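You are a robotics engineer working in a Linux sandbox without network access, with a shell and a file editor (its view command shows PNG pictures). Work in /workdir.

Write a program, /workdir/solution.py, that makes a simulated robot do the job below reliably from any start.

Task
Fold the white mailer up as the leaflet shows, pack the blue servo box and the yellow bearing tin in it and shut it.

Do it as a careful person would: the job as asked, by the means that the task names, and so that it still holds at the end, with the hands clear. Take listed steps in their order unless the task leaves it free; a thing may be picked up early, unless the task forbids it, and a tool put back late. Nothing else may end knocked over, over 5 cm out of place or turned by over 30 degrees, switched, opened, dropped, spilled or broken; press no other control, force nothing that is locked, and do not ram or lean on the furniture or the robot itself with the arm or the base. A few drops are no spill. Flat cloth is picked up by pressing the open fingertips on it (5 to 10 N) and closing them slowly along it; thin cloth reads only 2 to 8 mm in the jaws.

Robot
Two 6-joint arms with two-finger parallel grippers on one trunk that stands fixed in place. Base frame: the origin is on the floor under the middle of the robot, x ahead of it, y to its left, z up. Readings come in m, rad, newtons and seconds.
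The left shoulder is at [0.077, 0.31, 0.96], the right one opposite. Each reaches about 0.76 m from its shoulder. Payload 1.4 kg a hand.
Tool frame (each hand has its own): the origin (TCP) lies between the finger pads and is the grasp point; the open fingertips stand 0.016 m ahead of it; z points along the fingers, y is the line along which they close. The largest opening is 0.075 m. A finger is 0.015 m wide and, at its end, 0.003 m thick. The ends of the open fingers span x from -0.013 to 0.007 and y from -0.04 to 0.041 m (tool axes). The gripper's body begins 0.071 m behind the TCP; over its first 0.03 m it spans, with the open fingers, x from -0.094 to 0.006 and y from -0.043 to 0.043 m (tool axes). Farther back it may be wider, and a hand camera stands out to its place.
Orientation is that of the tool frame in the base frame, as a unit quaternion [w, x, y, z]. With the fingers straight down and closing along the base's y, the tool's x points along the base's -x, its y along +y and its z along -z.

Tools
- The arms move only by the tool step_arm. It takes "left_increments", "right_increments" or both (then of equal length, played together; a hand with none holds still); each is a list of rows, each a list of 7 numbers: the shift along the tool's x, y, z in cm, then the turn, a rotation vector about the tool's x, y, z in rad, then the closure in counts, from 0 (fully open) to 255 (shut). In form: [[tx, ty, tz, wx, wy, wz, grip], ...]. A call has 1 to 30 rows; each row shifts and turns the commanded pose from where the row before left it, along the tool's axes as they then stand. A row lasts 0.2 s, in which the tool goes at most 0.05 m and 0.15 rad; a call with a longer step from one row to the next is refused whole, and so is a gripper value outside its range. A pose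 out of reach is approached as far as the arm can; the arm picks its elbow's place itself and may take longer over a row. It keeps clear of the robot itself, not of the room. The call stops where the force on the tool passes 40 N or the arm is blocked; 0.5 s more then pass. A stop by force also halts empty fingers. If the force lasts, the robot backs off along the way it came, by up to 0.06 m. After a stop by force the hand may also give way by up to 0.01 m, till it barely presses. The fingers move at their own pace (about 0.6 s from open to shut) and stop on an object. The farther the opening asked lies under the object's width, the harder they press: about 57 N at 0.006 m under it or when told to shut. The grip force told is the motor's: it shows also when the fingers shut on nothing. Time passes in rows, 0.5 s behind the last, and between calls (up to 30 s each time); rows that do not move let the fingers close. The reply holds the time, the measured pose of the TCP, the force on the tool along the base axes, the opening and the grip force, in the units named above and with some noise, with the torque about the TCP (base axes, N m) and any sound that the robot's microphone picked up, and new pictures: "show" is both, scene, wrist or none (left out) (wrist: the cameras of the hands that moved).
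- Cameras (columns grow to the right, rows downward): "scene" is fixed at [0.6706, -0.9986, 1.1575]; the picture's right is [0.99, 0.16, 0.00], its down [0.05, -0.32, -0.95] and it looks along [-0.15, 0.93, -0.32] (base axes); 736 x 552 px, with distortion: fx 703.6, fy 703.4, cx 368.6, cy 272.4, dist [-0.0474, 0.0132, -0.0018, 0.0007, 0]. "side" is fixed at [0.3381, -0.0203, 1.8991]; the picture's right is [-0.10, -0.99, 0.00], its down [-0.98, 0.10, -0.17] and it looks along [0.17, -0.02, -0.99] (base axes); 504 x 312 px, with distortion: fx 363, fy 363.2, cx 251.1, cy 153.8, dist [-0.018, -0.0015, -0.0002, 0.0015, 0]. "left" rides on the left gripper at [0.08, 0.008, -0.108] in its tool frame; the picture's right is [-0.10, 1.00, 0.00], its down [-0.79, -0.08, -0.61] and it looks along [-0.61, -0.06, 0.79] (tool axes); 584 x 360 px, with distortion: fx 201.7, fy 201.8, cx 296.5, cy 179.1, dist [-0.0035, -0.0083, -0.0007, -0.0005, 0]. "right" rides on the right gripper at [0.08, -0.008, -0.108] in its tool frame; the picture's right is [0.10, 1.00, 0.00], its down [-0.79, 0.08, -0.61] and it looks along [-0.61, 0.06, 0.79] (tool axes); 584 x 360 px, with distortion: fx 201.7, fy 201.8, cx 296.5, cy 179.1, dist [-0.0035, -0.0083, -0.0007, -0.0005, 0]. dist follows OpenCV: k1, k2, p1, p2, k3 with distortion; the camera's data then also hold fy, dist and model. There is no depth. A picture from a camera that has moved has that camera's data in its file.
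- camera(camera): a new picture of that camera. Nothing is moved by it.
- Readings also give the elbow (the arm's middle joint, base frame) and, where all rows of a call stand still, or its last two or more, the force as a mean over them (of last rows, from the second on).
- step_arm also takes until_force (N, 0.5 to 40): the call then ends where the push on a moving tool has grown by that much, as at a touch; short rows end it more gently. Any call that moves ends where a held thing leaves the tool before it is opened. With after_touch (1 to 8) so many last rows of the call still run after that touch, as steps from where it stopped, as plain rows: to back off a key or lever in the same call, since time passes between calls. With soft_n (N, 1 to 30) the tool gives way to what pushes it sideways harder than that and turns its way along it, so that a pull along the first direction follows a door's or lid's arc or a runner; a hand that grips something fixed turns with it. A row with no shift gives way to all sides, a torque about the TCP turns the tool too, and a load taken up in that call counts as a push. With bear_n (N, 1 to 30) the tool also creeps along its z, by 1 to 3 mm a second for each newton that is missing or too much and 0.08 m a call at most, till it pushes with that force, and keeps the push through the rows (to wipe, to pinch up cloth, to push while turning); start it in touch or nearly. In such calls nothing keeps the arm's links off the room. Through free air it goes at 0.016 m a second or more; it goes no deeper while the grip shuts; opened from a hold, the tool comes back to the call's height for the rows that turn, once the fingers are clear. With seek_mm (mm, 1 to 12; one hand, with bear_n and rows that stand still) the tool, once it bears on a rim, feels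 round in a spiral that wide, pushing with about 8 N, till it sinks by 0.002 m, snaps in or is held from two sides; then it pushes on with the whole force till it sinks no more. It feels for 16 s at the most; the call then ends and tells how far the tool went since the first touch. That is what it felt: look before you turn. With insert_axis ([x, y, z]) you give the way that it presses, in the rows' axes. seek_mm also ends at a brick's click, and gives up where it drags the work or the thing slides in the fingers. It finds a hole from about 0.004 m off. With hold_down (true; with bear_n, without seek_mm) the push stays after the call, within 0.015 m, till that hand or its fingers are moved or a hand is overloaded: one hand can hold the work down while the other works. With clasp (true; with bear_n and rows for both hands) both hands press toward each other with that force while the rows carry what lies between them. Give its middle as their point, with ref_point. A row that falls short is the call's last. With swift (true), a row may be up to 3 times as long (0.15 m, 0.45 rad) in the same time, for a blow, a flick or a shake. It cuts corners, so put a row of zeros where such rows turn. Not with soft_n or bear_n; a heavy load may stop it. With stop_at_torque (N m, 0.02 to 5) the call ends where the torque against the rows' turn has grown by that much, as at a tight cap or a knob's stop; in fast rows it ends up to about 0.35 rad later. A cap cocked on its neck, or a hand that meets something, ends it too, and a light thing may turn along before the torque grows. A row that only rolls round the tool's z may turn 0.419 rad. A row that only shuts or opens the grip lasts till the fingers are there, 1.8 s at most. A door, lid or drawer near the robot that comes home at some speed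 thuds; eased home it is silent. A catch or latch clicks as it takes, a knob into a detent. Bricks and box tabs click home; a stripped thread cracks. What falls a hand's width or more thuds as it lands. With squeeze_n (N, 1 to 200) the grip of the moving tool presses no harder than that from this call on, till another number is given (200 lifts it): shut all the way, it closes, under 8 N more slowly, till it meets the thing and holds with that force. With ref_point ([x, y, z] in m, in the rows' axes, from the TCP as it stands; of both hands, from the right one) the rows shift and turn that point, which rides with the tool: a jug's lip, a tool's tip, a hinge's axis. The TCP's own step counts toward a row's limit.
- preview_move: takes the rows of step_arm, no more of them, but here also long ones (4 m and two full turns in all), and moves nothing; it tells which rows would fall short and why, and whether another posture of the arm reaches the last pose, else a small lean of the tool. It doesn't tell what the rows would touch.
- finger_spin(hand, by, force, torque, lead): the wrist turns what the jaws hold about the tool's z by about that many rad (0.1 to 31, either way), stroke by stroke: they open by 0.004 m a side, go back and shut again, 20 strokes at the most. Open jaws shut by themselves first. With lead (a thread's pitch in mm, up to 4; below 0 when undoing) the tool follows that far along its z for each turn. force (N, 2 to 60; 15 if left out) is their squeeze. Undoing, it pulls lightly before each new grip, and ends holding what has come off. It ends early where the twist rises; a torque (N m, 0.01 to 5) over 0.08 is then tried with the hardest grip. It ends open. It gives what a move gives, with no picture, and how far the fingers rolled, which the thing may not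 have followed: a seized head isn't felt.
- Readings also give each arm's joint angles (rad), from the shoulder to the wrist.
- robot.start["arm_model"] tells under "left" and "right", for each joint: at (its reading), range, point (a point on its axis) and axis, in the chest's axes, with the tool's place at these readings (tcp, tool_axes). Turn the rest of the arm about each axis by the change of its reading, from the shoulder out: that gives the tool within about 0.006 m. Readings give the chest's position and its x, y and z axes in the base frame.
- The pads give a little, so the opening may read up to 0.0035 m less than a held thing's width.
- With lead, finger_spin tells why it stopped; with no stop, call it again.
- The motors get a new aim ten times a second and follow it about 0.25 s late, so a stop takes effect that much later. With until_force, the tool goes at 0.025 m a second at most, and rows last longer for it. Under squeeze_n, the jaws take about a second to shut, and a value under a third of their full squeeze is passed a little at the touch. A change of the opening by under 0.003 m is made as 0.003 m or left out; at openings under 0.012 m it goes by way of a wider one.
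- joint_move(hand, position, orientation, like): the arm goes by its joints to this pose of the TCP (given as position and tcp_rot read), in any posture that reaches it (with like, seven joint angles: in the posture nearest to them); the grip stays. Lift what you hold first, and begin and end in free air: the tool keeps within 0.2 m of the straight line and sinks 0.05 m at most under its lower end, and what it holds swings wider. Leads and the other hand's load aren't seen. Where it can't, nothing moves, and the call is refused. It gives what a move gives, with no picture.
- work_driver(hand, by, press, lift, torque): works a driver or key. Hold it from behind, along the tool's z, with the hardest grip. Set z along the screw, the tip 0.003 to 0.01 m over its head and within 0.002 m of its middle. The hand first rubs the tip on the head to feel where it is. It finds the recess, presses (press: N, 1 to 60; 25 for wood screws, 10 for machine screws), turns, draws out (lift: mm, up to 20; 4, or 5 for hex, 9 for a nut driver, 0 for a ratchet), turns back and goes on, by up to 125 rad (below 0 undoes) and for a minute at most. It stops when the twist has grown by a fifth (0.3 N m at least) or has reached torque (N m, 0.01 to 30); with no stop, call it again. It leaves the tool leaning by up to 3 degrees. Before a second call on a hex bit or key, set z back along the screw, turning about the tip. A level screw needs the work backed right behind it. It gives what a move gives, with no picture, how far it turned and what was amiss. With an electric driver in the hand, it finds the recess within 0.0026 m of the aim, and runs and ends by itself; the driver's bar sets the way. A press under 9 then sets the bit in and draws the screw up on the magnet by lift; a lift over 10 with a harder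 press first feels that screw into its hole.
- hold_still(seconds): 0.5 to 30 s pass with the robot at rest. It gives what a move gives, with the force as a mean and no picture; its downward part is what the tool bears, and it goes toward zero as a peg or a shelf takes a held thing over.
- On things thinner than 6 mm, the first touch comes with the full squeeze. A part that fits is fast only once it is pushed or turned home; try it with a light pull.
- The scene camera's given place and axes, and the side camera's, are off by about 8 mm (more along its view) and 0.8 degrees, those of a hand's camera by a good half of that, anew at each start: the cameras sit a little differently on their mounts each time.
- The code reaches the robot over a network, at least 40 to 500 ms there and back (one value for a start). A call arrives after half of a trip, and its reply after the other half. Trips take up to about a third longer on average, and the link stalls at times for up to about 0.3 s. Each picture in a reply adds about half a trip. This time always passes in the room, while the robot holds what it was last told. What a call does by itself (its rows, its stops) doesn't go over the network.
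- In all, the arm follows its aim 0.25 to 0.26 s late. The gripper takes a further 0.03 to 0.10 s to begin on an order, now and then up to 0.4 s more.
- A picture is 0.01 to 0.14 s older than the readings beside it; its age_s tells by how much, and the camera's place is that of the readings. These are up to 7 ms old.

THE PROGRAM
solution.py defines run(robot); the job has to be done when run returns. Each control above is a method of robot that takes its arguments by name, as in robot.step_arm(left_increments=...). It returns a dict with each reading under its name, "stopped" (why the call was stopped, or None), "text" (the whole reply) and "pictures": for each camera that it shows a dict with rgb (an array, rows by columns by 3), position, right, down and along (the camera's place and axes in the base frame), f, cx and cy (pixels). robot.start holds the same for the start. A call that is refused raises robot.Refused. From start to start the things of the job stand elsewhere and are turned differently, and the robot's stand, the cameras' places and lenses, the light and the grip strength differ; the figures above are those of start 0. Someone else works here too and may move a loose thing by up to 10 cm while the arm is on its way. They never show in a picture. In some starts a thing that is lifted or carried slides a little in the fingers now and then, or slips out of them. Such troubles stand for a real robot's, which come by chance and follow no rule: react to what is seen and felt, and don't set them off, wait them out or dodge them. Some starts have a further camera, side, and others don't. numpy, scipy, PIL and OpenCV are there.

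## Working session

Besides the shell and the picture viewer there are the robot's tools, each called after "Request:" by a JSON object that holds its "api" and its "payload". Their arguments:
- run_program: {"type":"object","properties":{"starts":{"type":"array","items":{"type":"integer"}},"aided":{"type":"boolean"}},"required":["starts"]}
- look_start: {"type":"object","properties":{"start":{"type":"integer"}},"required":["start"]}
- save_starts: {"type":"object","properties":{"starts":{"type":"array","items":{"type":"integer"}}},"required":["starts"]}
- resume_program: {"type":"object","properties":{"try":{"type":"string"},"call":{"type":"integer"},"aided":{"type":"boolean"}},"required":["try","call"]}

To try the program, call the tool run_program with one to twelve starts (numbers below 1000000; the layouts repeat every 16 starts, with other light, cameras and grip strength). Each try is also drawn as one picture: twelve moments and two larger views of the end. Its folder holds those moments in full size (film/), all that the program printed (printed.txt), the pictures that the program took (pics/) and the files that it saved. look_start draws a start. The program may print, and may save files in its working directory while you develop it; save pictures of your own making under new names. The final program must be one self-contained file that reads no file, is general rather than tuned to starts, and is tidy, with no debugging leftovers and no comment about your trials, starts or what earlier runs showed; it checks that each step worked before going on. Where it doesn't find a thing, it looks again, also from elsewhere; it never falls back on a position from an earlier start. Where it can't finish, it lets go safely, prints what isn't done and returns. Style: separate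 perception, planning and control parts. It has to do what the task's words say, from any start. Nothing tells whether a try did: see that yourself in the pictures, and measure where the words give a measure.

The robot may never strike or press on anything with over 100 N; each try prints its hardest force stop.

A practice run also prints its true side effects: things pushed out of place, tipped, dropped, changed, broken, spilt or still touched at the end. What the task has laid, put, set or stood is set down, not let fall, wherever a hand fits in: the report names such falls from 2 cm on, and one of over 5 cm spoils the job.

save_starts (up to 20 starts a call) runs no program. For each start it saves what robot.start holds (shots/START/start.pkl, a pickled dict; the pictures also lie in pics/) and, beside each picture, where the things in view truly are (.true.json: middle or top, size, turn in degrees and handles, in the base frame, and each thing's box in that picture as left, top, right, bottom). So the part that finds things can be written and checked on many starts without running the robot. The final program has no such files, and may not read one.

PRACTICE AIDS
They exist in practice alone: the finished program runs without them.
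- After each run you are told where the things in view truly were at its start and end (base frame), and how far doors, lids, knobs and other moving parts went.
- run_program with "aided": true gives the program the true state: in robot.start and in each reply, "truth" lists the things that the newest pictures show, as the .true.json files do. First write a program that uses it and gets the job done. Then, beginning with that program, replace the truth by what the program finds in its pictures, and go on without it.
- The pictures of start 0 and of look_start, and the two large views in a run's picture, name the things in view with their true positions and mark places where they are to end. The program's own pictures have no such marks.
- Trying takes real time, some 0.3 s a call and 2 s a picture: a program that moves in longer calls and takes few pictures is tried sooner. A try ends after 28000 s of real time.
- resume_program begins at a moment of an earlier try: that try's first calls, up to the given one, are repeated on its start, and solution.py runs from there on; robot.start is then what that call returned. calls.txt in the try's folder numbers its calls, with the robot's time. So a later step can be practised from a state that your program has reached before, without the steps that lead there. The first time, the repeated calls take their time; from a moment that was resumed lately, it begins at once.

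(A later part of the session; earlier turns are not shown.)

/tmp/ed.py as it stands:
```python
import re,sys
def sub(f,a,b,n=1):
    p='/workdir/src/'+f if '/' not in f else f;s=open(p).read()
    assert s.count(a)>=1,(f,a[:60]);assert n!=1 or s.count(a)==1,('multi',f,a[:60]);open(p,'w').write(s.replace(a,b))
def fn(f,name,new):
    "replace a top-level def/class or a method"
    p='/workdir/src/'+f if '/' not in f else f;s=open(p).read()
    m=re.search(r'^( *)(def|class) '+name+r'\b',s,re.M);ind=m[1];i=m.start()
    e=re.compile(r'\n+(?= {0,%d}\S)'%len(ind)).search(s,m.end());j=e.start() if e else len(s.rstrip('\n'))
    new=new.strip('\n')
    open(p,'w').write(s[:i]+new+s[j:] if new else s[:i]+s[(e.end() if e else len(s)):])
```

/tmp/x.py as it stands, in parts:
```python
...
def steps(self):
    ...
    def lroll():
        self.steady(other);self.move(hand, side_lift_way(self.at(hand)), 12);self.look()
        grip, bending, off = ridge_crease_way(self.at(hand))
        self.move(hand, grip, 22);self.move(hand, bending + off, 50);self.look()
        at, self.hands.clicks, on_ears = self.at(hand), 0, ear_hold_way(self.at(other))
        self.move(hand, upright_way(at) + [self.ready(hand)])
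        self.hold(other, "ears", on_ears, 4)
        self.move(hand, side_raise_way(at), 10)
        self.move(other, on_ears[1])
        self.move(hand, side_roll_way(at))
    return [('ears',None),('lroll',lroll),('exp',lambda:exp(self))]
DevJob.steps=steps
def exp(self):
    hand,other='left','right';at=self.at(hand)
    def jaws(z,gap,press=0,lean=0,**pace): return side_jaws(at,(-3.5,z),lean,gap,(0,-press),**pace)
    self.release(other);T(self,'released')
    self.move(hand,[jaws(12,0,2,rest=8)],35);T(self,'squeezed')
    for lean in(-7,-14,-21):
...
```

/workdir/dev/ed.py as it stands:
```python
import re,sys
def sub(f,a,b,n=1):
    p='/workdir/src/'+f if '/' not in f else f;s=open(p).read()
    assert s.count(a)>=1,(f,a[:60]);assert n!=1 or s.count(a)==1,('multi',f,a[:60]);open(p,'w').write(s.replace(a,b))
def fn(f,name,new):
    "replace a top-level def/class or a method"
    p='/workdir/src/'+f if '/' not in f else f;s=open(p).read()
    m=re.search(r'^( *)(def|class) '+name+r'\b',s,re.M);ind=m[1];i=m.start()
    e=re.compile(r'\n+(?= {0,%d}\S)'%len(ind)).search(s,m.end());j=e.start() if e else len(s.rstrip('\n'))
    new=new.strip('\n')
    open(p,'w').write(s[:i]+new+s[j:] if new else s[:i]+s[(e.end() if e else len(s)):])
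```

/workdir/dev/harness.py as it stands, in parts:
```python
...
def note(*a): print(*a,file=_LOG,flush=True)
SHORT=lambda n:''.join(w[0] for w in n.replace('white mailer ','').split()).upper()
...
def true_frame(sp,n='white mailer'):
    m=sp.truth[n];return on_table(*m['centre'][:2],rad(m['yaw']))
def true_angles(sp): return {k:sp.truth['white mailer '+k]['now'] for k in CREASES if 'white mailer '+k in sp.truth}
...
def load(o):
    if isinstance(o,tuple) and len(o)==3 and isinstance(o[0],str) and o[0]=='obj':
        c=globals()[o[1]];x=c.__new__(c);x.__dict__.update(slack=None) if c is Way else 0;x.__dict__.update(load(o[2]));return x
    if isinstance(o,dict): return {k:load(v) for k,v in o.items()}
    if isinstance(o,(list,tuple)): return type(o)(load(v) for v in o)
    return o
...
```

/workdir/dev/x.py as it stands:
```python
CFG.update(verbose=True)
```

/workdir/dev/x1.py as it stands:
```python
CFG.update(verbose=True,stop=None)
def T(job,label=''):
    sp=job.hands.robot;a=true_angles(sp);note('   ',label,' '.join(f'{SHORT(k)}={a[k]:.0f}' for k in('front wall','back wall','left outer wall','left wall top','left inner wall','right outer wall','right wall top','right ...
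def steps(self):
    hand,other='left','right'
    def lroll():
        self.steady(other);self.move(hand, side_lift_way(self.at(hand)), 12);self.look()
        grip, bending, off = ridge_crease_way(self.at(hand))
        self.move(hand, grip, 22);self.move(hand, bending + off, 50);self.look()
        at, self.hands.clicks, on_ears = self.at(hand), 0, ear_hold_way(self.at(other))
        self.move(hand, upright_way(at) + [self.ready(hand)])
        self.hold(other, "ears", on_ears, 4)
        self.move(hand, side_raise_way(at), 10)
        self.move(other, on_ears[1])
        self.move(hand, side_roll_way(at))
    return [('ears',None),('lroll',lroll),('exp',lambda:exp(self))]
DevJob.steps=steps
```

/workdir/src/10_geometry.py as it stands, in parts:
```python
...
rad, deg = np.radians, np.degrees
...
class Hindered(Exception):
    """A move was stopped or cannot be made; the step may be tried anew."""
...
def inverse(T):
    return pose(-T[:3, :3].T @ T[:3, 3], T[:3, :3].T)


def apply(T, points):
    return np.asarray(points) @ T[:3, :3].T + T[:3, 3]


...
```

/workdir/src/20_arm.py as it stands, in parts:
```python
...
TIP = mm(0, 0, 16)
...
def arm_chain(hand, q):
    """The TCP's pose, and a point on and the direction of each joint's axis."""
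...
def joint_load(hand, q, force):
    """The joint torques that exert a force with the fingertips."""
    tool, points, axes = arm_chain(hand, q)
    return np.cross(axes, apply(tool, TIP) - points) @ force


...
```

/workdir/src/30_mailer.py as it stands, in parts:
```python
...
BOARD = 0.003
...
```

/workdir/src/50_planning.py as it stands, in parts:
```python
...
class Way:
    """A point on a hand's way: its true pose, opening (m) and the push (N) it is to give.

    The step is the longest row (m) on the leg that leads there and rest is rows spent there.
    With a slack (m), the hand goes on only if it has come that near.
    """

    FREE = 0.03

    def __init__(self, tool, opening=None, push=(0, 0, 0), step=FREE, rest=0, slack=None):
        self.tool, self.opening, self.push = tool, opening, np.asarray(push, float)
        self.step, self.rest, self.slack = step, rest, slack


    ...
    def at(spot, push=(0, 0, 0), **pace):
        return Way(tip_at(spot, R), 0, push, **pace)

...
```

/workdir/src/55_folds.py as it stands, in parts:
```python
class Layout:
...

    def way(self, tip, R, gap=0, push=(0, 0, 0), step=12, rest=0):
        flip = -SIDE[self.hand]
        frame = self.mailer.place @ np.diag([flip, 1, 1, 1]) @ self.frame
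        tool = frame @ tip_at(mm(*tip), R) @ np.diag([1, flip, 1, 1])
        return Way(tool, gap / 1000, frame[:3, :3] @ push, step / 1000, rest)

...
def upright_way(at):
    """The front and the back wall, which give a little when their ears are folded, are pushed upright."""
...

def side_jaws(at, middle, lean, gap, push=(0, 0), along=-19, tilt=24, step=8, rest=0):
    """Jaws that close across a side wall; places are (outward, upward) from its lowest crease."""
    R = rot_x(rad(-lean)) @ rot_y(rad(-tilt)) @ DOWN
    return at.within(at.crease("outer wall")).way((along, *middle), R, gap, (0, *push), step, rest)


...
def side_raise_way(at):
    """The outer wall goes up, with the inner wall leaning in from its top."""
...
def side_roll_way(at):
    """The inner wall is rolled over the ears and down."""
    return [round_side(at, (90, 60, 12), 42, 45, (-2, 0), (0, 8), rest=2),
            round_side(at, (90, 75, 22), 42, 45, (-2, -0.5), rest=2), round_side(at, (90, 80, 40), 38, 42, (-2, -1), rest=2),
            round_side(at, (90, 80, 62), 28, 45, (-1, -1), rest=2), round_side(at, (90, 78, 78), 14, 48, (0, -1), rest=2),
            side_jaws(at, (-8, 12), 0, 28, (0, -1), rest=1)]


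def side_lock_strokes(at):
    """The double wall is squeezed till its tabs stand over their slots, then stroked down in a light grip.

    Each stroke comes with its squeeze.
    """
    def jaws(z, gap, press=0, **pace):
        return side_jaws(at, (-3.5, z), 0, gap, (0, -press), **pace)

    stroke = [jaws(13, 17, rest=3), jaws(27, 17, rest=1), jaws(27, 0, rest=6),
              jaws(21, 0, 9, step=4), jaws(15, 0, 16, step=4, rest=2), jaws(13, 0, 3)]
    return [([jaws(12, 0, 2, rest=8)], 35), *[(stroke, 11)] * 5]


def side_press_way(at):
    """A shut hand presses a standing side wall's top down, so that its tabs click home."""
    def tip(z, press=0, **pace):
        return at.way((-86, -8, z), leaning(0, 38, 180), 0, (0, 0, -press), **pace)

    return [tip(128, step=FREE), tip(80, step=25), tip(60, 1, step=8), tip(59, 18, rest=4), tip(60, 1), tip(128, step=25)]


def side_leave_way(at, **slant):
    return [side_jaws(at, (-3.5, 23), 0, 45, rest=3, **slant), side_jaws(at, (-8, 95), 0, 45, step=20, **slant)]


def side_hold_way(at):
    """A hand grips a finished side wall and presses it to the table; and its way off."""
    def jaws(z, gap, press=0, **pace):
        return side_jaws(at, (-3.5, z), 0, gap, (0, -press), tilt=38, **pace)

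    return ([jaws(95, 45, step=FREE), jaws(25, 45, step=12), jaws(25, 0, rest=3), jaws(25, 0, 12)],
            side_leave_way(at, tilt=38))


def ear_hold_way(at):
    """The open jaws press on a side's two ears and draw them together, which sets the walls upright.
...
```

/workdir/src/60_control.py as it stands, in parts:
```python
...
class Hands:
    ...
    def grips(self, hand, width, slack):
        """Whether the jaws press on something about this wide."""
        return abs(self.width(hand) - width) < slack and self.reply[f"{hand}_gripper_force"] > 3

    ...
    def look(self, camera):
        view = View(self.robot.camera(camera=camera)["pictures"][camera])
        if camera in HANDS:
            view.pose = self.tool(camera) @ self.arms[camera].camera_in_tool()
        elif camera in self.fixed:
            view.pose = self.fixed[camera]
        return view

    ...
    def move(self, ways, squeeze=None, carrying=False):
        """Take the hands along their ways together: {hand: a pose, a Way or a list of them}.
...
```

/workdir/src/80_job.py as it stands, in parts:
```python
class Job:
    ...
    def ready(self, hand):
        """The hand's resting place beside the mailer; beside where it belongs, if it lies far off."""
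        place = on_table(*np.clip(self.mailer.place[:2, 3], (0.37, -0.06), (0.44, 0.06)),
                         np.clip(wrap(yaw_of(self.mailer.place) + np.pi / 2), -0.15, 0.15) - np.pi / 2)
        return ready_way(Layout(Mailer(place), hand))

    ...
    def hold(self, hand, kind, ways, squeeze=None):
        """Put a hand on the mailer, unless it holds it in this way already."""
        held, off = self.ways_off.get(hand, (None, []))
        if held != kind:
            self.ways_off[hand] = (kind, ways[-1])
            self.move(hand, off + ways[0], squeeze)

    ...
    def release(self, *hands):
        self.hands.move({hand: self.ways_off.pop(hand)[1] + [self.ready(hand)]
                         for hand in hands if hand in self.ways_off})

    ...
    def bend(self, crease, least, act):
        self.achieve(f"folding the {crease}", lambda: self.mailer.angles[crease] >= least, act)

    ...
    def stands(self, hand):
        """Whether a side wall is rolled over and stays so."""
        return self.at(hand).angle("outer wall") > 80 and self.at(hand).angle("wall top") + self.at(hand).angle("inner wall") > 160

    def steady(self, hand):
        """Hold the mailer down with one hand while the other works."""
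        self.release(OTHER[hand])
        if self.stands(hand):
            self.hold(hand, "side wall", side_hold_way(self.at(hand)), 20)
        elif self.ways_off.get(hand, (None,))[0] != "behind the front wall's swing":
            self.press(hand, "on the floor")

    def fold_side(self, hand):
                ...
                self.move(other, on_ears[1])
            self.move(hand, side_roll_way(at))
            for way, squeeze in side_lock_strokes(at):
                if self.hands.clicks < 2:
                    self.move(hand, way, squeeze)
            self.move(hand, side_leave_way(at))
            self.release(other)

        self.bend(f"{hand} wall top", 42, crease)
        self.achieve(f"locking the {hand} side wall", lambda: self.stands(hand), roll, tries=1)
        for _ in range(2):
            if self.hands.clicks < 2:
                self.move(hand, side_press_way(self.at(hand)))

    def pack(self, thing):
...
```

```bash
cd /workdir; grep -n "JOINT_STIFFNESS =\|JOINT_FLEX =\|JOINT_FRICTION =" -A1 src/20_arm.py; grep -n "def joint_load" -A12 src/20_arm.py; grep -n "def jacobian" -A10 src/20_arm.py; grep -n "\.push\|push=" src/*.py | grep -v 55_folds
```

```text
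8:JOINT_STIFFNESS = np.array([80.0, 80.0, 80.0, 10.0, 10.0, 10.0])
9:JOINT_FLEX = np.array([0.002, 0.002, 0.001, 0.008, 0.01, 0.008])
10:JOINT_FRICTION = rad(np.array([0.25, 0.65, 0.45, 0.4, 0.35, 0.35]))
11-UPPER_ARM, FOREARM, FOREARM_BEND = 0.264, np.hypot(0.245, 0.06), np.arctan2(0.06, 0.245)
64:def joint_load(hand, q, force):
65-    """The joint torques that exert a force with the fingertips."""
66-    tool, points, axes = arm_chain(hand, q)
67-    return np.cross(axes, apply(tool, TIP) - points) @ force
68-
69-
70-def weight_load(hand, q):
71-    """The joint torques from the arm's own weight."""
72-    T, points, axes = arm_chain(hand, q)
73-    masses = np.array([1.47, 0.98, 0.47, 0.4, 0.6])
74-    centres = np.array([(points[1] + points[2]) / 2, (points[2] + points[3]) / 2,
75-                        0.3 * points[3] + 0.7 * points[4],
76-                        points[4] + 0.03 * T[:3, 2], points[4] + 0.09 * T[:3, 2]])
src/50_planning.py:14:    def __init__(self, tool, opening=None, push=(0, 0, 0), step=FREE, rest=0, slack=None):
src/50_planning.py:15:        self.tool, self.opening, self.push = tool, opening, np.asarray(push, float)
src/50_planning.py:105:    def at(spot, push=(0, 0, 0), **pace):
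src/60_control.py:35:        flex = JOINT_FLEX * joint_load(hand, q, self.goal[hand].push)
src/60_control.py:69:        lead += joint_load(hand, q, way.push) * (1 / JOINT_STIFFNESS + JOINT_FLEX)
src/60_control.py:129:        self.move({hand: Way(pose(self.lack(hand) * [1, 1, 0]) @ self.goal[hand].tool, push=self.goal[hand].push, step=0.006, rest=1)
src/60_control.py:142:                dense[hand] += [Way(paths[hand](t), opening, a.push + t * (b.push - a.push))
src/60_control.py:163:        rows = max(shift / b.step, turn / min(0.125, 6 * b.step), np.linalg.norm(b.push - a.push) / 6)
```

```bash
cd /workdir/dev; cat > /tmp/e.py <<'EOF'
from ed import *
fn('20_arm.py','joint_load','''def joint_load(hand, q, force, torque):
    """The joint torques that exert a force with the fingertips, and a torque about them."""
    tool, points, axes = arm_chain(hand, q)
    return np.cross(axes, apply(tool, TIP) - points) @ force + axes @ torque
''')
sub('50_planning.py','''opening (m) and the push (N) it is to give.''','''opening (m), and the push (N) and twist (N m) it is to give.''')
sub('50_planning.py','''rest=0, slack=None):
        self.tool, self.opening, self.push = tool, opening, np.asarray(push, float)
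''','''rest=0, slack=None, twist=(0, 0, 0)):
        self.tool, self.opening = tool, opening
        self.push, self.twist = np.asarray(push, float), np.asarray(twist, float)
''')
sub('60_control.py','joint_load(hand, q, self.goal[hand].push)','joint_load(hand, q, self.goal[hand].push, self.goal[hand].twist)')
sub('60_control.py','joint_load(hand, q, way.push)','joint_load(hand, q, way.push, way.twist)')
sub('60_control.py','a.push + t * (b.push - a.push))','a.push + t * (b.push - a.push),\n                                    twist=a.twist + t * (b.twist - a.twist))')
sub('60_control.py','''np.linalg.norm(b.push - a.push) / 6)''','''np.linalg.norm(b.push - a.push) / 6,
                   np.linalg.norm(b.twist - a.twist) / 0.2)''')
sub('55_folds.py','''    def way(self, tip, R, gap=0, push=(0, 0, 0), step=12, rest=0):''','''    def way(self, tip, R, gap=0, push=(0, 0, 0), step=12, rest=0, twist=(0, 0, 0)):''')
sub('55_folds.py','''frame[:3, :3] @ push, step / 1000, rest)''','''frame[:3, :3] @ push, step / 1000, rest, twist=flip * frame[:3, :3] @ twist)''')
sub('55_folds.py','''along=-19, tilt=24, step=8, rest=0):''','''along=-19, tilt=24, step=8, **more):''')
sub('55_folds.py','''R, gap, (0, *push), step, rest)''','''R, gap, (0, *push), step, **more)''')
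sub('/workdir/dev/harness.py','x.__dict__.update(slack=None)','x.__dict__.update(slack=None,twist=np.zeros(3))')
EOF
python3 /tmp/e.py; cd ..; cat > dev/x2.py <<'EOF'
def T(job,label=''):
    sp=job.hands.robot;h=job.hands;job.hands.look('side');a=true_angles(sp);R=(inverse(h.W@true_frame(sp))@h.tool('left'))[:3,:3]
    note('   ',label,' '.join(f'{SHORT(k)}={a[k]:.0f}' for k in('front wall','back wall','left outer wall','left wall top','left inner wall')),'clicks',h.clicks,'lean',round(deg(np.arcsin(R[2,1])),1))
def exp(self):
    hand,other='left','right';at=self.at(hand)
    def jaws(z,gap,press=0,lean=0,tw=0,**pace): return side_jaws(at,(-3.5,z),lean,gap,(0,-press),twist=(tw,0,0),**pace)
    self.release(other);T(self,'released')
    self.move(hand,[jaws(12,0,2,rest=8)],35);T(self,'squeezed')
    for lean,tw in((-3,.5),(-6,.9),(-9,1.2),(-12,1.5)):
        self.move(hand,[jaws(12,0,12,lean,tw,rest=2)]);T(self,f'twist {lean}')
    self.move(hand,[jaws(12,0,5,0,rest=2)]);T(self,'back')
    self.move(hand,side_leave_way(at));T(self,'left')
EOF
cat dev/x1.py dev/x2.py > /tmp/x.py; dev/mk /tmp/x.py
```

```text
(no output)
```

Request:
{"api": "resume_program", "payload": {"try": "094_start1", "call": 225, "aided": true}}

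```text
start 1: the program ran to its end; ended at 648 s after 17 calls; force stops 0; side effects: none; picture: runs/096_start1/film.png
truly, at the start (base frame, m): white mailer middle [0.379, -0.068, 0.741], turned -93.0 degrees; blue servo box middle [0.455, 0.297, 0.75], turned -53.0 degrees; white mailer inside top [0.383, -0.068, 0.743], turned -93.0 degrees; yellow bearing tin middle [0.441, -0.378, 0.748], turned 55.0 degrees; white mailer left front ear middle [0.301, 0.056, 0.741], turned to -0.0 degrees (shut 90.0, open 0.0); white mailer left outer wall middle [0.386, 0.06, 0.741], turned to -0.0 degrees (shut 90.0, open 0.0); white mailer left wall top middle [0.387, 0.093, 0.741], turned to 0.0 degrees (shut 90.0, open 0.0); white mailer left inner wall middle [0.389, 0.125, 0.741], turned to 0.0 degrees (shut 90.0, open 0.0); white mailer front wall middle [0.293, -0.063, 0.741], turned to 0.0 degrees (shut 90.0, open 0.0); white mailer left back ear middle [0.47, 0.047, 0.741], turned to 0.0 degrees (shut 90.0, open 0.0); white mailer back wall middle [0.465, -0.073, 0.741], turned to -0.0 degrees (shut 90.0, open 0.0); white mailer right front ear middle [0.287, -0.183, 0.741], turned to -0.0 degrees (shut 90.0, open 0.0); white mailer right inner wall middle [0.368, -0.261, 0.741], turned to 0.0 degrees (shut 90.0, open 0.0); white mailer right outer wall middle [0.371, -0.196, 0.741], turned to -0.0 degrees (shut 90.0, open 0.0); white mailer left lid wing middle [0.556, 0.031, 0.741], turned to 0.0 degrees (shut 90.0, open 0.0); white mailer right wall top middle [0.37, -0.229, 0.741], turned to 0.0 degrees (shut 90.0, open 0.0)
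truly, at the end (base frame, m): white mailer middle [0.391, 0.003, 0.741], turned -91.0 degrees; blue servo box middle [0.445, 0.424, 0.75], turned 19.0 degrees; white mailer inside top [0.395, 0.003, 0.743], turned -91.0 degrees; yellow bearing tin middle [0.44, -0.411, 0.748], turned 119.0 degrees; white mailer left wall top middle [0.393, 0.099, 0.801], turned to 81.4 degrees (shut 90.0, open 0.0); white mailer left front ear middle [0.36, 0.099, 0.771], turned to 89.5 degrees (shut 90.0, open 0.0); white mailer left inner wall middle [0.393, 0.095, 0.773], turned to 97.8 degrees (shut 90.0, open 0.0); white mailer left outer wall middle [0.393, 0.102, 0.771], turned to 89.6 degrees (shut 90.0, open 0.0); white mailer left lid wing middle [0.452, 0.111, 0.856], turned to 8.0 degrees (shut 90.0, open 0.0); white mailer left back ear middle [0.425, 0.098, 0.771], turned to 89.5 degrees (shut 90.0, open 0.0); white mailer right lid wing middle [0.452, -0.106, 0.856], turned to 0.2 degrees (shut 90.0, open 0.0); white mailer front wall middle [0.334, 0.004, 0.771], turned to 87.4 degrees (shut 90.0, open 0.0); white mailer lid middle [0.454, 0.003, 0.855], turned to -0.5 degrees (shut 90.0, open 0.0); white mailer right inner wall middle [0.389, -0.187, 0.753], turned to 23.2 degrees (shut 90.0, open 0.0); white mailer back wall middle [0.449, 0.003, 0.771], turned to 87.4 degrees (shut 90.0, open 0.0); white mailer right front ear middle [0.357, -0.096, 0.771], turned to 78.8 degrees (shut 90.0, open 0.0)
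truly, parts that move: white mailer left front ear turns from 90 (shut) to 0 (open) degrees: -0 at the start, -0 to 90 on the way, 89.5 at the end; white mailer left outer wall turns from 90 (shut) to 0 (open) degrees: -0 at the start, -0 to 90.5 on the way, 89.6 at the end; white mailer left wall top turns from 90 (shut) to 0 (open) degrees: 0 at the start, 0 to 92.4 on the way, 81.4 at the end; white mailer left inner wall turns from 90 (shut) to 0 (open) degrees: 0 at the start, 0 to 108.8 on the way, 97.8 at the end; white mailer front wall turns from 90 (shut) to 0 (open) degrees: 0 at the start, 0 to 91.3 on the way, 87.4 at the end; white mailer left back ear turns from 90 (shut) to 0 (open) degrees: 0 at the start, 0 to 89.5 on the way, 89.5 at the end; white mailer back wall turns from 90 (shut) to 0 (open) degrees: -0 at the start, -0 to 87.4 on the way, 87.4 at the end; white mailer right front ear turns from 90 (shut) to 0 (open) degrees: -0 at the start, -0 to 78.9 on the way, 78.8 at the end
```

```bash
cd /workdir; dev/lg 1 150 "release |hold"
```

```text
#### 096_start1
resumed /workdir/runs/094_start1/ck_lroll.pkl 0.0012
 released FW=85 BW=84 LOW=89 LWT=91 LIW=70 clicks 0 lean -0.5
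 228 exp l[-97 -16 13] w9/39 F1 LWT=71 LIW=109 @389,4,-91 tilt 1
 squeezed FW=85 BW=84 LOW=90 LWT=71 LIW=109 clicks 0 lean -1.2
 230 exp l[-97 -14 14] w9/40 F15 @390,7,-90
 twist -3 FW=85 BW=84 LOW=90 LWT=74 LIW=107 clicks 0 lean 2.6
 232 exp l[-97 -15 14] w10/39 F18 LWT=77 LIW=104 @390,7,-90
 twist -6 FW=85 BW=84 LOW=90 LWT=77 LIW=104 clicks 0 lean 4.7
 #234 heard: click, click
 234 exp l[-98 -14 14] w12/39 F17 LWT=80 LIW=100 @391,4,-90
 twist -9 FW=85 BW=84 LOW=90 LWT=80 LIW=100 clicks 2 lean 6.9
 236 exp l[-98 -16 14] w14/39 F16 @393,1,-91
 twist -12 FW=85 BW=84 LOW=90 LWT=82 LIW=98 clicks 2 lean 8.8
 238 exp l[-97 -15 12] w9/30 F3 @391,3,-91 tilt 1
 back FW=86 BW=86 LOW=90 LWT=82 LIW=99 clicks 2 lean -0.9
 240 exp l[-99 -20 94] w45/0 F2 FW=87 BW=87 @391,3,-91
 left FW=87 BW=87 LOW=90 LWT=81 LIW=98 clicks 2 lean 0.1
== exp call 242 t=648
END FW=87 BW=87 LFE=90 LBE=90 LLW=8 LOW=90 LWT=81 LIW=98 RFE=79 RBE=76 RIW=23 @391,3,-91 calls 242 real 24 from 18:56:44
```

```bash
cd /workdir/dev; cp -r ../src /tmp/src_before_twist; cat > /tmp/e.py <<'EOF'
from ed import *
fn('55_folds.py','side_lock_strokes','''def side_lock_way(at):
    """The double wall is squeezed till its tabs stand over their slots; then the jaws tip inward, which draws them down."""
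    def jaws(gap, press=0, lean=0, twist=0, **pace):
        return side_jaws(at, (-3.5, 12), lean, gap, (0, -press), twist=(twist, 0, 0), **pace)

    return [jaws(0, 2, rest=8), jaws(0, 12, -3, 0.4), jaws(0, 12, -12, 1.5, rest=3), jaws(20, 6, -8, 0.3, rest=1), jaws(17)]
''')
fn('55_folds.py','side_press_way','')
fn('55_folds.py','ear_hold_way','')
sub('80_job.py','''            at, self.hands.clicks, on_ears = self.at(hand), 0, ear_hold_way(self.at(other))
            self.steady(other)
            if not self.stands(other):
                self.move(hand, upright_way(at) + [self.ready(hand)])
                self.hold(other, "ears", on_ears, 4)
            self.move(hand, side_raise_way(at), 10)
            if not self.stands(other):
                self.move(other, on_ears[1])
            self.move(hand, side_roll_way(at))
            for way, squeeze in side_lock_strokes(at):
                if self.hands.clicks < 2:
                    self.move(hand, way, squeeze)
''','''            at, self.hands.clicks = self.at(hand), 0
            self.steady(other)
            if not self.stands(other):
                self.move(hand, upright_way(at) + [self.ready(hand)])
            self.move(hand, side_raise_way(at) + side_roll_way(at), 10)
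            for count in range(5):
                if count < 2 or self.hands.clicks < 2:
                    self.move(hand, side_lock_way(at), 35)
''')
sub('80_job.py','''            self.release(other)

        self.bend(f"{hand} wall top"''','''
        self.bend(f"{hand} wall top"''')
sub('80_job.py''',''', roll, tries=1)
        for _ in range(2):
            if self.hands.clicks < 2:
                self.move(hand, side_press_way(self.at(hand)))
''',''', roll)
''')
EOF
python3 /tmp/e.py; cd ..; dev/mk dev/x.py
```

```text
(no output)
```

Request:
{"api": "resume_program", "payload": {"try": "088_start1", "call": 199, "aided": true}}

```text
start 1: the program ran to its end; ended at 803 s after 96 calls; force stops 1, the hardest at 40 N; side effects: none; picture: runs/097_start1/film.png
truly, at the start (base frame, m): white mailer middle [0.379, -0.068, 0.741], turned -93.0 degrees; blue servo box middle [0.455, 0.297, 0.75], turned -53.0 degrees; white mailer inside top [0.383, -0.068, 0.743], turned -93.0 degrees; yellow bearing tin middle [0.441, -0.378, 0.748], turned 55.0 degrees; white mailer left front ear middle [0.301, 0.056, 0.741], turned to -0.0 degrees (shut 90.0, open 0.0); white mailer left outer wall middle [0.386, 0.06, 0.741], turned to -0.0 degrees (shut 90.0, open 0.0); white mailer left wall top middle [0.387, 0.093, 0.741], turned to 0.0 degrees (shut 90.0, open 0.0); white mailer left inner wall middle [0.389, 0.125, 0.741], turned to 0.0 degrees (shut 90.0, open 0.0); white mailer front wall middle [0.293, -0.063, 0.741], turned to 0.0 degrees (shut 90.0, open 0.0); white mailer left back ear middle [0.47, 0.047, 0.741], turned to 0.0 degrees (shut 90.0, open 0.0); white mailer back wall middle [0.465, -0.073, 0.741], turned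 to -0.0 degrees (shut 90.0, open 0.0); white mailer right front ear middle [0.287, -0.183, 0.741], turned to -0.0 degrees (shut 90.0, open 0.0); white mailer right inner wall middle [0.368, -0.261, 0.741], turned to 0.0 degrees (shut 90.0, open 0.0); white mailer right outer wall middle [0.371, -0.196, 0.741], turned to -0.0 degrees (shut 90.0, open 0.0); white mailer left lid wing middle [0.556, 0.031, 0.741], turned to 0.0 degrees (shut 90.0, open 0.0); white mailer right wall top middle [0.37, -0.229, 0.741], turned to 0.0 degrees (shut 90.0, open 0.0)
truly, at the end (base frame, m): white mailer middle [0.34, 0.056, 0.741], turned -96.0 degrees; blue servo box middle [0.445, 0.424, 0.75], turned 19.0 degrees; white mailer inside top [0.344, 0.055, 0.743], turned -96.0 degrees; yellow bearing tin middle [0.44, -0.411, 0.748], turned 119.0 degrees; white mailer right lid wing middle [0.388, -0.059, 0.856], turned to 0.2 degrees (shut 90.0, open 0.0); white mailer right inner wall middle [0.323, -0.103, 0.781], turned to 36.0 degrees (shut 90.0, open 0.0); white mailer left lid wing middle [0.402, 0.156, 0.856], turned to 24.5 degrees (shut 90.0, open 0.0); white mailer left wall top middle [0.35, 0.15, 0.801], turned to 77.6 degrees (shut 90.0, open 0.0); white mailer right wall top middle [0.323, -0.103, 0.75], turned to 51.0 degrees (shut 90.0, open 0.0); white mailer right back ear middle [0.362, -0.048, 0.77], turned to 75.9 degrees (shut 90.0, open 0.0); white mailer right front ear middle [0.296, -0.04, 0.771], turned to 79.5 degrees (shut 90.0, open 0.0); white mailer left outer wall middle [0.35, 0.154, 0.771], turned to 89.6 degrees (shut 90.0, open 0.0); white mailer right outer wall middle [0.326, -0.072, 0.744], turned to 5.0 degrees (shut 90.0, open 0.0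); white mailer left inner wall middle [0.35, 0.147, 0.773], turned to 101.6 degrees (shut 90.0, open 0.0); white mailer left back ear middle [0.382, 0.147, 0.77], turned to 89.5 degrees (shut 90.0, open 0.0); white mailer left front ear middle [0.318, 0.154, 0.771], turned to 89.5 degrees (shut 90.0, open 0.0)
truly, parts that move: white mailer left front ear turns from 90 (shut) to 0 (open) degrees: -0 at the start, -0 to 92.1 on the way, 89.5 at the end; white mailer left outer wall turns from 90 (shut) to 0 (open) degrees: -0 at the start, -0.1 to 90.4 on the way, 89.6 at the end; white mailer left wall top turns from 90 (shut) to 0 (open) degrees: 0 at the start, 0 to 78.7 on the way, 77.6 at the end; white mailer left inner wall turns from 90 (shut) to 0 (open) degrees: 0 at the start, 0 to 109.9 on the way, 101.6 at the end; white mailer front wall turns from 90 (shut) to 0 (open) degrees: 0 at the start, 0 to 87.7 on the way, 87.7 at the end; white mailer left back ear turns from 90 (shut) to 0 (open) degrees: 0 at the start, 0 to 92.4 on the way, 89.5 at the end; white mailer back wall turns from 90 (shut) to 0 (open) degrees: -0 at the start, -0 to 88.5 on the way, 88.5 at the end; white mailer right front ear turns from 90 (shut) to 0 (open) degrees: -0 at the start, -0 to 84.8 on the way, 79.5 at the end
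While locking the right side wall: stopped in row 22 (right hand): the force on the tool passed its limit at 40 N (the readings are from after the stop); the commanded pose is now the measured one.
While locking the right side wall: a pose was out of reach.
While locking the right side wall: a pose was out of reach.
```

```bash
cd /workdir; dev/lg 1 150 "release|hold"
```

```text
#### 097_start1
resumed /workdir/runs/088_start1/ck_ears.pkl 0.0009
 203 lift l[-224 -20 82] w11/0 F2 LBE=82 LOW=32 @392,11,-90
LOOK 207 lift: LBE=82 LOW=32 @392,11,-90
 209 crease l[-160 -35 6] w4/20 F15 LBE=76 LOW=-0 LWT=44 LIW=34 @392,11,-90
 211 crease l[-164 -46 100] w35/0 F6 LOW=10 LWT=49 LIW=27 @392,11,-90
LOOK 215 crease: LBE=76 LOW=10 LWT=49 @392,11,-90
 218 roll l[-191 -22 139] w0/44 F3 FW=83 BW=85 L=-2 @392,11,-89
 #220 stopped in row 30 (left hand): the held thing left the tool; the commanded pose is now the measured one
 221 roll l[-89 -13 15] w25/3 F3 FW=80 BW=80 LFE=89 LBE=89 LOW=89 LWT=58 LIW=104 @393,11,-89
 222 roll l[-93 -18 10] w17/1 F3 LWT=62 LIW=110 @393,11,-89
 223 roll l[-93 -19 9] w17/1 F4 BW=82 LWT=68 LIW=104 @393,11,-89
 224 roll l[-95 -22 9] w17/0 F1 FW=83 LWT=72 @393,11,-90
 225 roll l[-96 -22 9] w17/0 F3 LWT=75 @393,11,-90
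 #226 heard: click, click
 226 roll l[-97 -23 7] w17/0 F0 FW=88 BW=88 LWT=78 LIW=101 @393,11,-90
 227 roll l[-91 -19 92] w45/0 F4 @393,11,-90
LOOK 231 roll: FW=88 BW=88 LFE=90 LBE=90 LOW=90 LWT=78 LIW=101 @393,11,-90
== left call 232 t=655
 236 lift r[231 -12 81] w10/0 F3 ROW=9 RIW=46 @375,16,-89
LOOK 240 lift: ROW=9 RIW=46 @375,16,-89
 242 crease r[162 -44 5] w5/24 F18 ROW=-0 RWT=6 RIW=73 @375,16,-89
 244 crease r[167 -48 98] w35/0 F3 ROW=8 RWT=16 RIW=46 @375,16,-89
LOOK 248 crease: RWT=16 @375,16,-89
 250 crease r[161 -45 5] w5/24 F18 ROW=-0 RWT=24 RIW=55 @375,16,-89
 252 crease r[166 -49 98] w35/0 F3 ROW=5 RWT=36 RIW=46 @375,16,-89
LOOK 256 crease: ROW=5 RWT=36 @375,16,-89
 258 crease r[159 -45 5] w4/24 F20 ROW=-0 RWT=49 RIW=29 @374,16,-89
 260 crease r[166 -47 96] w35/0 F4 ROW=4 RIW=33 @374,16,-89
LOOK 264 crease: RWT=50 RIW=33 @374,16,-89
 267 roll r[98 -26 7] w29/0 F5 RFE=80 ROW=2 RWT=52 RIW=37 @375,22,-89
 268 roll r[104 -24 7] w17/0 F2 @374,21,-90
 #269 stopped in row 22 (right hand): the force on the tool passed its limit at 40 N 
 269 roll r[103 -24 7] w20/0 F2 ROW=4 @375,20,-90
 #270 the right forearm leant on something, up to 6 N
 270 back_off r[89 -51 99] w40/0 F2 @373,19,-90
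 #271 left hand out of reach, approached as far as the arm can: row 2 (row 2: the arm would meet the other arm; short by 0.005 m and 0.017 rad)
 271 back_off l[-94 -8 15] w45/0 F2 @373,18,-90
 #272 left hand out of reach, approached as far as the arm can: row 4 (row 4: the arm would meet the other arm; short by 0.006 m and 0.0 rad)
 272 back_off l[-97 -18 18] w29/0 F3 @373,18,-90
 #273 left hand out of reach, approached as far as the arm can: row 4 (row 4: the arm would meet the other arm; short by 0.005 m and 0.0 rad)
 273 back_off l[-99 -19 18] w29/0 F3 @373,18,-90
 #274 left hand out of reach, approached as far as the arm can: row 5 (row 5: the arm would meet the other arm; short by 0.02 m and 0.017 rad)
 274 back_off l[-96 -22 19] w29/0 F3 @371,19,-90
LOOK 279 back_off: RFE=80 RIW=36 @367,53,-96
 #280 left hand out of reach, approached as far as the arm can: row 21 (row 21: the arm would meet the robot's body; short by 0.018 m and 0.07 rad)
 281 back_off r[284 47 216] w20/0 F2 @335,64,-96
 282 back_off l[-100 -3 81] w45/0 F2 @341,55,-96
LOOK 287 back_off: @341,55,-96
 #288 left hand out of reach, approached as far as the arm can: row 12 (row 12: the arm would meet the robot's body; short by 0.004 m and 0.0 rad)
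 289 back_off r[236 2 219] w20/0 F2 @341,55,-96
 290 back_off l[-87 -21 92] w46/0 F2 @340,56,-96
LOOK 295 back_off: @340,56,-96
 in achieve
 raise Unfinished(goal)
<run_path>.Unfinished: locking the right side wall

END FW=88 BW=88 LFE=90 LBE=90 LLW=24 LOW=90 LWT=78 LIW=102 RFE=80 RBE=76 ROW=5 RWT=51 RIW=36 @340,56,-96 calls 295 real 320 from 18:58:14
```

```bash
cd /workdir/dev; cat > /tmp/e.py <<'EOF'
from ed import *
fn('55_folds.py','side_lock_way','''def side_lock_way(at):
    """The double wall is squeezed till its tabs stand over their slots; then the jaws tip inward, which draws them down.

    Returns the squeezing and the tipping.
    """
    def jaws(gap, press=0, lean=0, twist=0, **pace):
        return side_jaws(at, (-3.5, 14), lean, gap, (0, -press), twist=(twist, 0, 0), **pace)

    return ([jaws(0, 2, rest=8)],
            [jaws(0, 12, -3, 0.4), jaws(0, 12, -12, 1.5, rest=3), jaws(20, 4, -8, 0.3, rest=1), jaws(17)])
''')
fn('55_folds.py','side_hold_way','')
fn('55_folds.py','side_leave_way','''def side_leave_way(at):
    return [side_jaws(at, (-3.5, 23), 0, 45, rest=3), side_jaws(at, (-8, 95), 0, 45, step=20)]
''')
sub('80_job.py','''        if self.stands(hand):
            self.hold(hand, "side wall", side_hold_way(self.at(hand)), 20)
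        elif self''','''        if self''')
sub('80_job.py','''            for count in range(5):
                if count < 2 or self.hands.clicks < 2:
                    self.move(hand, side_lock_way(at), 35)
''','''            squeezing, tipping = side_lock_way(at)
            for _ in range(9):
                home = self.hands.clicks >= 2
                self.move(hand, squeezing, 35)
                if not self.hands.grips(hand, 3 * BOARD + 0.001, 0.004):
                    raise Hindered("the double wall is not in the jaws")
                self.move(hand, tipping)
                if home:
                    break
''')
EOF
python3 /tmp/e.py; cd ..; dev/mk dev/x.py
```

```text
(no output)
```

Request:
{"api": "resume_program", "payload": {"try": "088_start1", "call": 199, "aided": true}}

```text
start 1: the program ran to its end; ended at 739 s after 70 calls; force stops 0; side effects: parcel is still touched; parcel flap is still touched; picture: runs/098_start1/film.png
truly, at the start (base frame, m): white mailer middle [0.379, -0.068, 0.741], turned -93.0 degrees; blue servo box middle [0.455, 0.297, 0.75], turned -53.0 degrees; white mailer inside top [0.383, -0.068, 0.743], turned -93.0 degrees; yellow bearing tin middle [0.441, -0.378, 0.748], turned 55.0 degrees; white mailer left front ear middle [0.301, 0.056, 0.741], turned to -0.0 degrees (shut 90.0, open 0.0); white mailer left outer wall middle [0.386, 0.06, 0.741], turned to -0.0 degrees (shut 90.0, open 0.0); white mailer left wall top middle [0.387, 0.093, 0.741], turned to 0.0 degrees (shut 90.0, open 0.0); white mailer left inner wall middle [0.389, 0.125, 0.741], turned to 0.0 degrees (shut 90.0, open 0.0); white mailer front wall middle [0.293, -0.063, 0.741], turned to 0.0 degrees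 (shut 90.0, open 0.0); white mailer left back ear middle [0.47, 0.047, 0.741], turned to 0.0 degrees (shut 90.0, open 0.0); white mailer back wall middle [0.465, -0.073, 0.741], turned to -0.0 degrees (shut 90.0, open 0.0); white mailer right front ear middle [0.287, -0.183, 0.741], turned to -0.0 degrees (shut 90.0, open 0.0); white mailer right inner wall middle [0.368, -0.261, 0.741], turned to 0.0 degrees (shut 90.0, open 0.0); white mailer right outer wall middle [0.371, -0.196, 0.741], turned to -0.0 degrees (shut 90.0, open 0.0); white mailer left lid wing middle [0.556, 0.031, 0.741], turned to 0.0 degrees (shut 90.0, open 0.0); white mailer right wall top middle [0.37, -0.229, 0.741], turned to 0.0 degrees (shut 90.0, open 0.0)
truly, at the end (base frame, m): white mailer middle [0.394, 0.012, 0.741], turned -90.0 degrees; blue servo box middle [0.445, 0.424, 0.75], turned 19.0 degrees; white mailer inside top [0.398, 0.012, 0.743], turned -90.0 degrees; yellow bearing tin middle [0.44, -0.411, 0.748], turned 119.0 degrees; white mailer left inner wall middle [0.394, 0.103, 0.773], turned to 97.9 degrees (shut 90.0, open 0.0); white mailer left outer wall middle [0.394, 0.11, 0.771], turned to 89.6 degrees (shut 90.0, open 0.0); white mailer left back ear middle [0.427, 0.107, 0.771], turned to 89.5 degrees (shut 90.0, open 0.0); white mailer left wall top middle [0.394, 0.107, 0.801], turned to 81.3 degrees (shut 90.0, open 0.0); white mailer back wall middle [0.452, 0.012, 0.771], turned to 87.8 degrees (shut 90.0, open 0.0); white mailer front wall middle [0.337, 0.012, 0.771], turned to 88.0 degrees (shut 90.0, open 0.0); white mailer right inner wall middle [0.395, -0.153, 0.779], turned to 47.8 degrees (shut 90.0, open 0.0); white mailer lid middle [0.457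, 0.012, 0.855], turned to -1.6 degrees (shut 90.0, open 0.0); white mailer left lid wing middle [0.448, 0.119, 0.857], turned to 22.2 degrees (shut 90.0, open 0.0); white mailer right lid wing middle [0.457, -0.097, 0.856], turned to 0.2 degrees (shut 90.0, open 0.0); white mailer right back ear middle [0.428, -0.089, 0.771], turned to 76.4 degrees (shut 90.0, open 0.0); white mailer right wall top middle [0.395, -0.148, 0.748], turned to 33.5 degrees (shut 90.0, open 0.0)
truly, parts that move: white mailer left front ear turns from 90 (shut) to 0 (open) degrees: -0 at the start, -0 to 93.3 on the way, 89.5 at the end; white mailer left outer wall turns from 90 (shut) to 0 (open) degrees: -0 at the start, -0.1 to 90.5 on the way, 89.6 at the end; white mailer left wall top turns from 90 (shut) to 0 (open) degrees: 0 at the start, 0 to 81.4 on the way, 81.3 at the end; white mailer left inner wall turns from 90 (shut) to 0 (open) degrees: 0 at the start, 0 to 120.9 on the way, 97.9 at the end; white mailer front wall turns from 90 (shut) to 0 (open) degrees: 0 at the start, 0 to 88 on the way, 88 at the end; white mailer left back ear turns from 90 (shut) to 0 (open) degrees: 0 at the start, 0 to 93.2 on the way, 89.5 at the end; white mailer back wall turns from 90 (shut) to 0 (open) degrees: -0 at the start, -0 to 88 on the way, 87.8 at the end; white mailer right front ear turns from 90 (shut) to 0 (open) degrees: -0 at the start, -0 to 77.1 on the way, 77 at the end
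```

```bash
cd /workdir; dev/lg 1 150 "release|w9/"
```

```text
#### 098_start1
resumed /workdir/runs/088_start1/ck_ears.pkl 0.0009
 201 hold r[37 5 10] w0/33 F22 @393,12,-90
 203 lift l[-223 -20 82] w11/0 F2 LBE=82 LOW=32 @393,12,-90
LOOK 207 lift: LBE=82 LOW=32 @393,12,-90
 209 crease l[-160 -34 6] w5/24 F14 LBE=76 LOW=-0 LWT=34 LIW=44 @393,12,-90
 211 crease l[-164 -46 100] w35/0 F1 LOW=10 LWT=47 LIW=28 @393,12,-90
LOOK 215 crease: LBE=76 LOW=10 LWT=47 @393,12,-90
 218 roll l[-190 -25 139] w0/16 F3 FW=83 BW=85 L=-2 @393,12,-90
 #220 stopped in row 30 (left hand): the held thing left the tool; the commanded pose is now the measured one
 221 roll l[-88 -14 19] w26/2 F6 FW=80 BW=79 LFE=89 LBE=89 LOW=89 LWT=58 LIW=103 @393,12,-90
 222 roll l[-95 -15 18] w8/36 F3 LIW=121 @393,12,-90
 223 roll l[-93 -21 11] w17/1 F5 LWT=61 LIW=111 @393,12,-90
 224 roll l[-96 -21 11] w8/37 F2 BW=82 LWT=64 LIW=116 @393,12,-90
 225 roll l[-93 -22 11] w17/1 F1 FW=82 LIW=106 @393,12,-90
 227 roll l[-94 -21 11] w17/0 F2 LWT=72 LIW=107 @393,12,-90
 #229 heard: click, click
 229 roll l[-94 -21 11] w17/0 F1 FW=88 BW=88 LWT=78 LIW=101 @393,12,-90
 231 roll l[-94 -20 13] w17/0 F4 LWT=81 LIW=98 @393,12,-90
 232 roll l[-91 -18 93] w45/0 F2 LLW=22 @393,12,-90
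LOOK 236 roll: FW=88 BW=88 LFE=90 LBE=90 LLW=22 LOW=90 LWT=81 LIW=98 @393,12,-90
== left call 237 t=656
 239 hold l[-35 9 10] w0/30 F24 @393,12,-90
 241 lift r[228 -26 82] w10/0 F2 ROW=8 RIW=49 @394,12,-90
LOOK 245 lift: ROW=8 RIW=49 @394,12,-90
 247 crease r[162 -46 5] w4/23 F18 ROW=-0 RWT=5 RIW=73 @394,12,-90
 249 crease r[168 -49 98] w35/0 F3 ROW=8 RWT=15 RIW=49 @394,12,-90
LOOK 253 crease: RWT=15 @394,12,-90
 255 crease r[162 -47 5] w4/24 F19 ROW=-0 RWT=18 RIW=59 @394,12,-90
 257 crease r[167 -50 99] w35/0 F4 ROW=7 RWT=22 RIW=49 @394,12,-90
LOOK 261 crease: RWT=22 @394,12,-90
 263 crease r[161 -47 6] w5/23 F17 ROW=-0 RWT=28 @394,12,-90
 265 crease r[167 -49 99] w35/0 F2 ROW=4 RWT=34 @394,12,-90
LOOK 269 crease: ROW=4 RWT=34 @394,12,-90
, in achieve
 raise Unfinished(goal)
<run_path>.Unfinished: folding the right wall top

END FW=88 BW=88 LFE=90 LBE=90 LLW=22 LOW=90 LWT=81 LIW=98 RFE=77 RBE=76 ROW=4 RWT=34 RIW=48 @394,12,-90 calls 269 real 216 from 19:05:01
```

```bash
cd /workdir/dev; cat core.py; cat design.py | cut -c1-220
```

```text
import glob
for _f in sorted(glob.glob('/workdir/src/[0-9]*.py')): exec(compile(open(_f).read(),_f,'exec'))
np.set_printoptions(precision=4,suppress=True,linewidth=170)
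"""offline clearance checks"""
from core import *
from scipy.spatial import cKDTree
def _ring(x0,x1,y0,y1,s,d=5):
    nx,ny=max(2,int(abs(x1-x0)/d)+1),max(2,int(abs(y1-y0)/d)+1)
    X,Y=np.linspace(x0,x1,nx),np.linspace(y0,y1,ny)
    return [(x,y,s) for x in X for y in(y0,y1)]+[(x,y,s) for x in(x0,x1) for y in Y]
_S=[0,10,25,50,66,75];_X=[-6,-13,-26,-52,-94,-94];_T=[4,5,9,20,25,25]
FINGER=np.array([p for s in np.arange(0,76,3) for p in _ring(np.interp(s,_S,_X),6.5,0,np.interp(s,_S,_T),s,4)],float)
BODY=[p for s in(70,77,85,92,100) for p in _ring(-94,8,-48,48,s,7)]+[(x,y,s) for s in(70,100) for x in range(-90,8,10) for y in range(-40,41,10)]
BODY+=[(-44+30*np.cos(a),30*np.sin(a),s) for s in range(100,215,9) for a in np.arange(0,6.28,.3)]
BODY+=[p for s in(112,120,128,137,145) for p in _ring(72,105,-20,20,s,7)]+[p for s in(122,138) for p in _ring(-15,72,-10,10,s,7)]
BODY=np.array(BODY,float)
def _tool(P): return np.c_[P[:,0],P[:,1],16-P[:,2]]/1000
def cloud(hand,T,w):
    "world points, distance from the tip"
    F=np.vstack([FINGER*[1,s,1]+[0,s*w*500,0] for s in(1,-1)]);P=np.vstack([F,BODY]);out=[apply(T,_tool(P))];s=[P[:,2]]
    q=backward(hand,T);_,pts,ax=arm_chain(hand,q)
    out5=ax[4]*-SIDE[hand]
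    for a,b,r in((pts[4]+0.03*out5,pts[4]+0.10*out5,.034),(pts[4]+0.06*out5,pts[3],.034),(pts[3],pts[2],.036)):
        u=unit(b-a);v=unit(np.cross(u,[.3,.2,1]));c=np.array([a+t*(b-a)+r*(np.cos(k)*v+np.sin(k)*np.cross(u,v)) for t in np.linspace(0,1,int(np.linalg.norm(b-a)/.015)+2) for k in np.arange(0,6.28,.5)])
        out.append(c);s.append(np.full(len(c),300))
    return np.vstack(out),np.concatenate(s),joint_room(q)
def panel_dist(P,name,T):
    L=apply(inverse(T),P)*1000;O=np.array(PANELS[name][3],float);A=O;Bv=np.roll(O,-1,0)-O
    d=L[:,None,:2]-A;t=np.clip((d*Bv).sum(2)/((Bv**2).sum(1)+1e-9),0,1);e=np.linalg.norm(d-t[...,None]*Bv,axis=2).min(1)
    cross=((A[:,1]>L[:,None,1])!=(A[:,1]+Bv[:,1]>L[:,None,1]))&(L[:,None,0]<A[:,0]+Bv[:,0]*(L[:,None,1]-A[:,1])/(Bv[:,1]+1e-12))
    e[cross.sum(1)%2==1]=0
    return np.hypot(e,np.abs(L[:,2]-1.5))-1.5
def clearance(B,ang,tools,contact=(),tip=14):
    """tools {hand:(T,opening)}; contact: names that the fingertips may touch. Returns {what:mm}"""
    poses=panel_poses(ang);out={};C={}
    for h,(T,w) in tools.items():
        P,s,room=cloud(h,T,w);C[h]=P;out[h[0]+':reach']=deg(room)*3
        out[h[0]+':table']=(P[s>tip,2].min()-TABLE_Z)*1000
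        out[h[0]+':shelf']=np.maximum(P[:,0]-0.16,np.maximum(P[:,2]-0.9,0.8-P[:,2])).min()*1000
        for n in PANELS:
            Tn=B@poses[n];O=np.array(PANELS[n][3]);c=apply(Tn,np.r_[O.mean(0),0]/1000)
            m=np.linalg.norm(P-c,axis=1)<np.linalg.norm(O-O.mean(0),axis=1).max()/1000+0.03
            if n in contact: m&=s>tip
            if m.any(): out[h[0]+':'+n]=panel_dist(P[m],n,Tn).min()+(4 if n in contact else 0)
    if len(C)==2: out['hands']=cKDTree(C['left']).query(C['right'],distance_upper_bound=0.06)[0].min()*1000-12
    return out
def worst(c,n=3,below=12): return ', '.join(f'{k} {v:.0f}' for k,v in sorted(c.items(),key=lambda kv:kv[1])[:n] if v<below)
def draw(B,ang,tools,size=420,span=0.62):
    poses=panel_poses(ang);ims=[]
    for (u,v),c in(((0,1),(0,.04)),((0,2),(0,.2)),((1,2),(.04,.2))):
        im=np.full((size,size,3),255,np.uint8);px=lambda P:np.c_[size/2+(P[:,u]-c[0])*size/span,size/2-(P[:,v]-c[1])*size/span].astype(np.int32)
        for h,(T,w) in tools.items():
            p=px(apply(inverse(B),cloud(h,T,w)[0]));p=p[((p>=0)&(p<size)).all(1)];im[p[:,1],p[:,0]]=(255,0,0) if h=='left' else (0,130,0)
        for n in PANELS: O=np.array(PANELS[n][3])/1000;cv2.polylines(im,[px(apply(poses[n],np.c_[O,np.full(len(O),.0015)]))],True,(0,0,0),1)
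        ims.append(im)
    return np.hstack(ims)

def tilted(toward,t): return np.array([np.cos(rad(toward))*np.sin(rad(t)),np.sin(rad(toward))*np.sin(rad(t)),-np.cos(rad(t))])
def att(toward,t,roll=0):
    "fingers lean t toward the bearing; roll 0: camera side underneath (behind), +-90: camera level"
    return rot_z(rad(toward))@rot_y(-rad(t))@DOWN@rot_z(rad(roll))
def at(B,p,R,tip=TIP): return B@pose(mm(*p)-R@tip,R)
def P_(x,y=0,yaw=-90): return on_table(x,y,rad(yaw))
def search(f,*grids,n=5):
    import itertools
    out=[]
    for g in itertools.product(*grids):
        c={}
        for d in f(*g):
            for k,v in d.items(): c[k]=min(c.get(k,99),v)
            if min(c.values())<-15: break
        out.append((min(c.values()),g,worst(c,4,25)))
    for o in sorted(out,key=lambda o:-o[0])[:n]: print(round(o[0]),o[1],o[2])
def polar3(along,r,th,off=0): return np.array([along,r*np.cos(rad(th))+off*np.sin(rad(th)),1.5+r*np.sin(rad(th))-off*np.cos(rad(th))])
def cp(name,ang,along,r,th,off): return apply(crease_frame(name,ang),polar3(along,r,th,off)/1000)*1000
```

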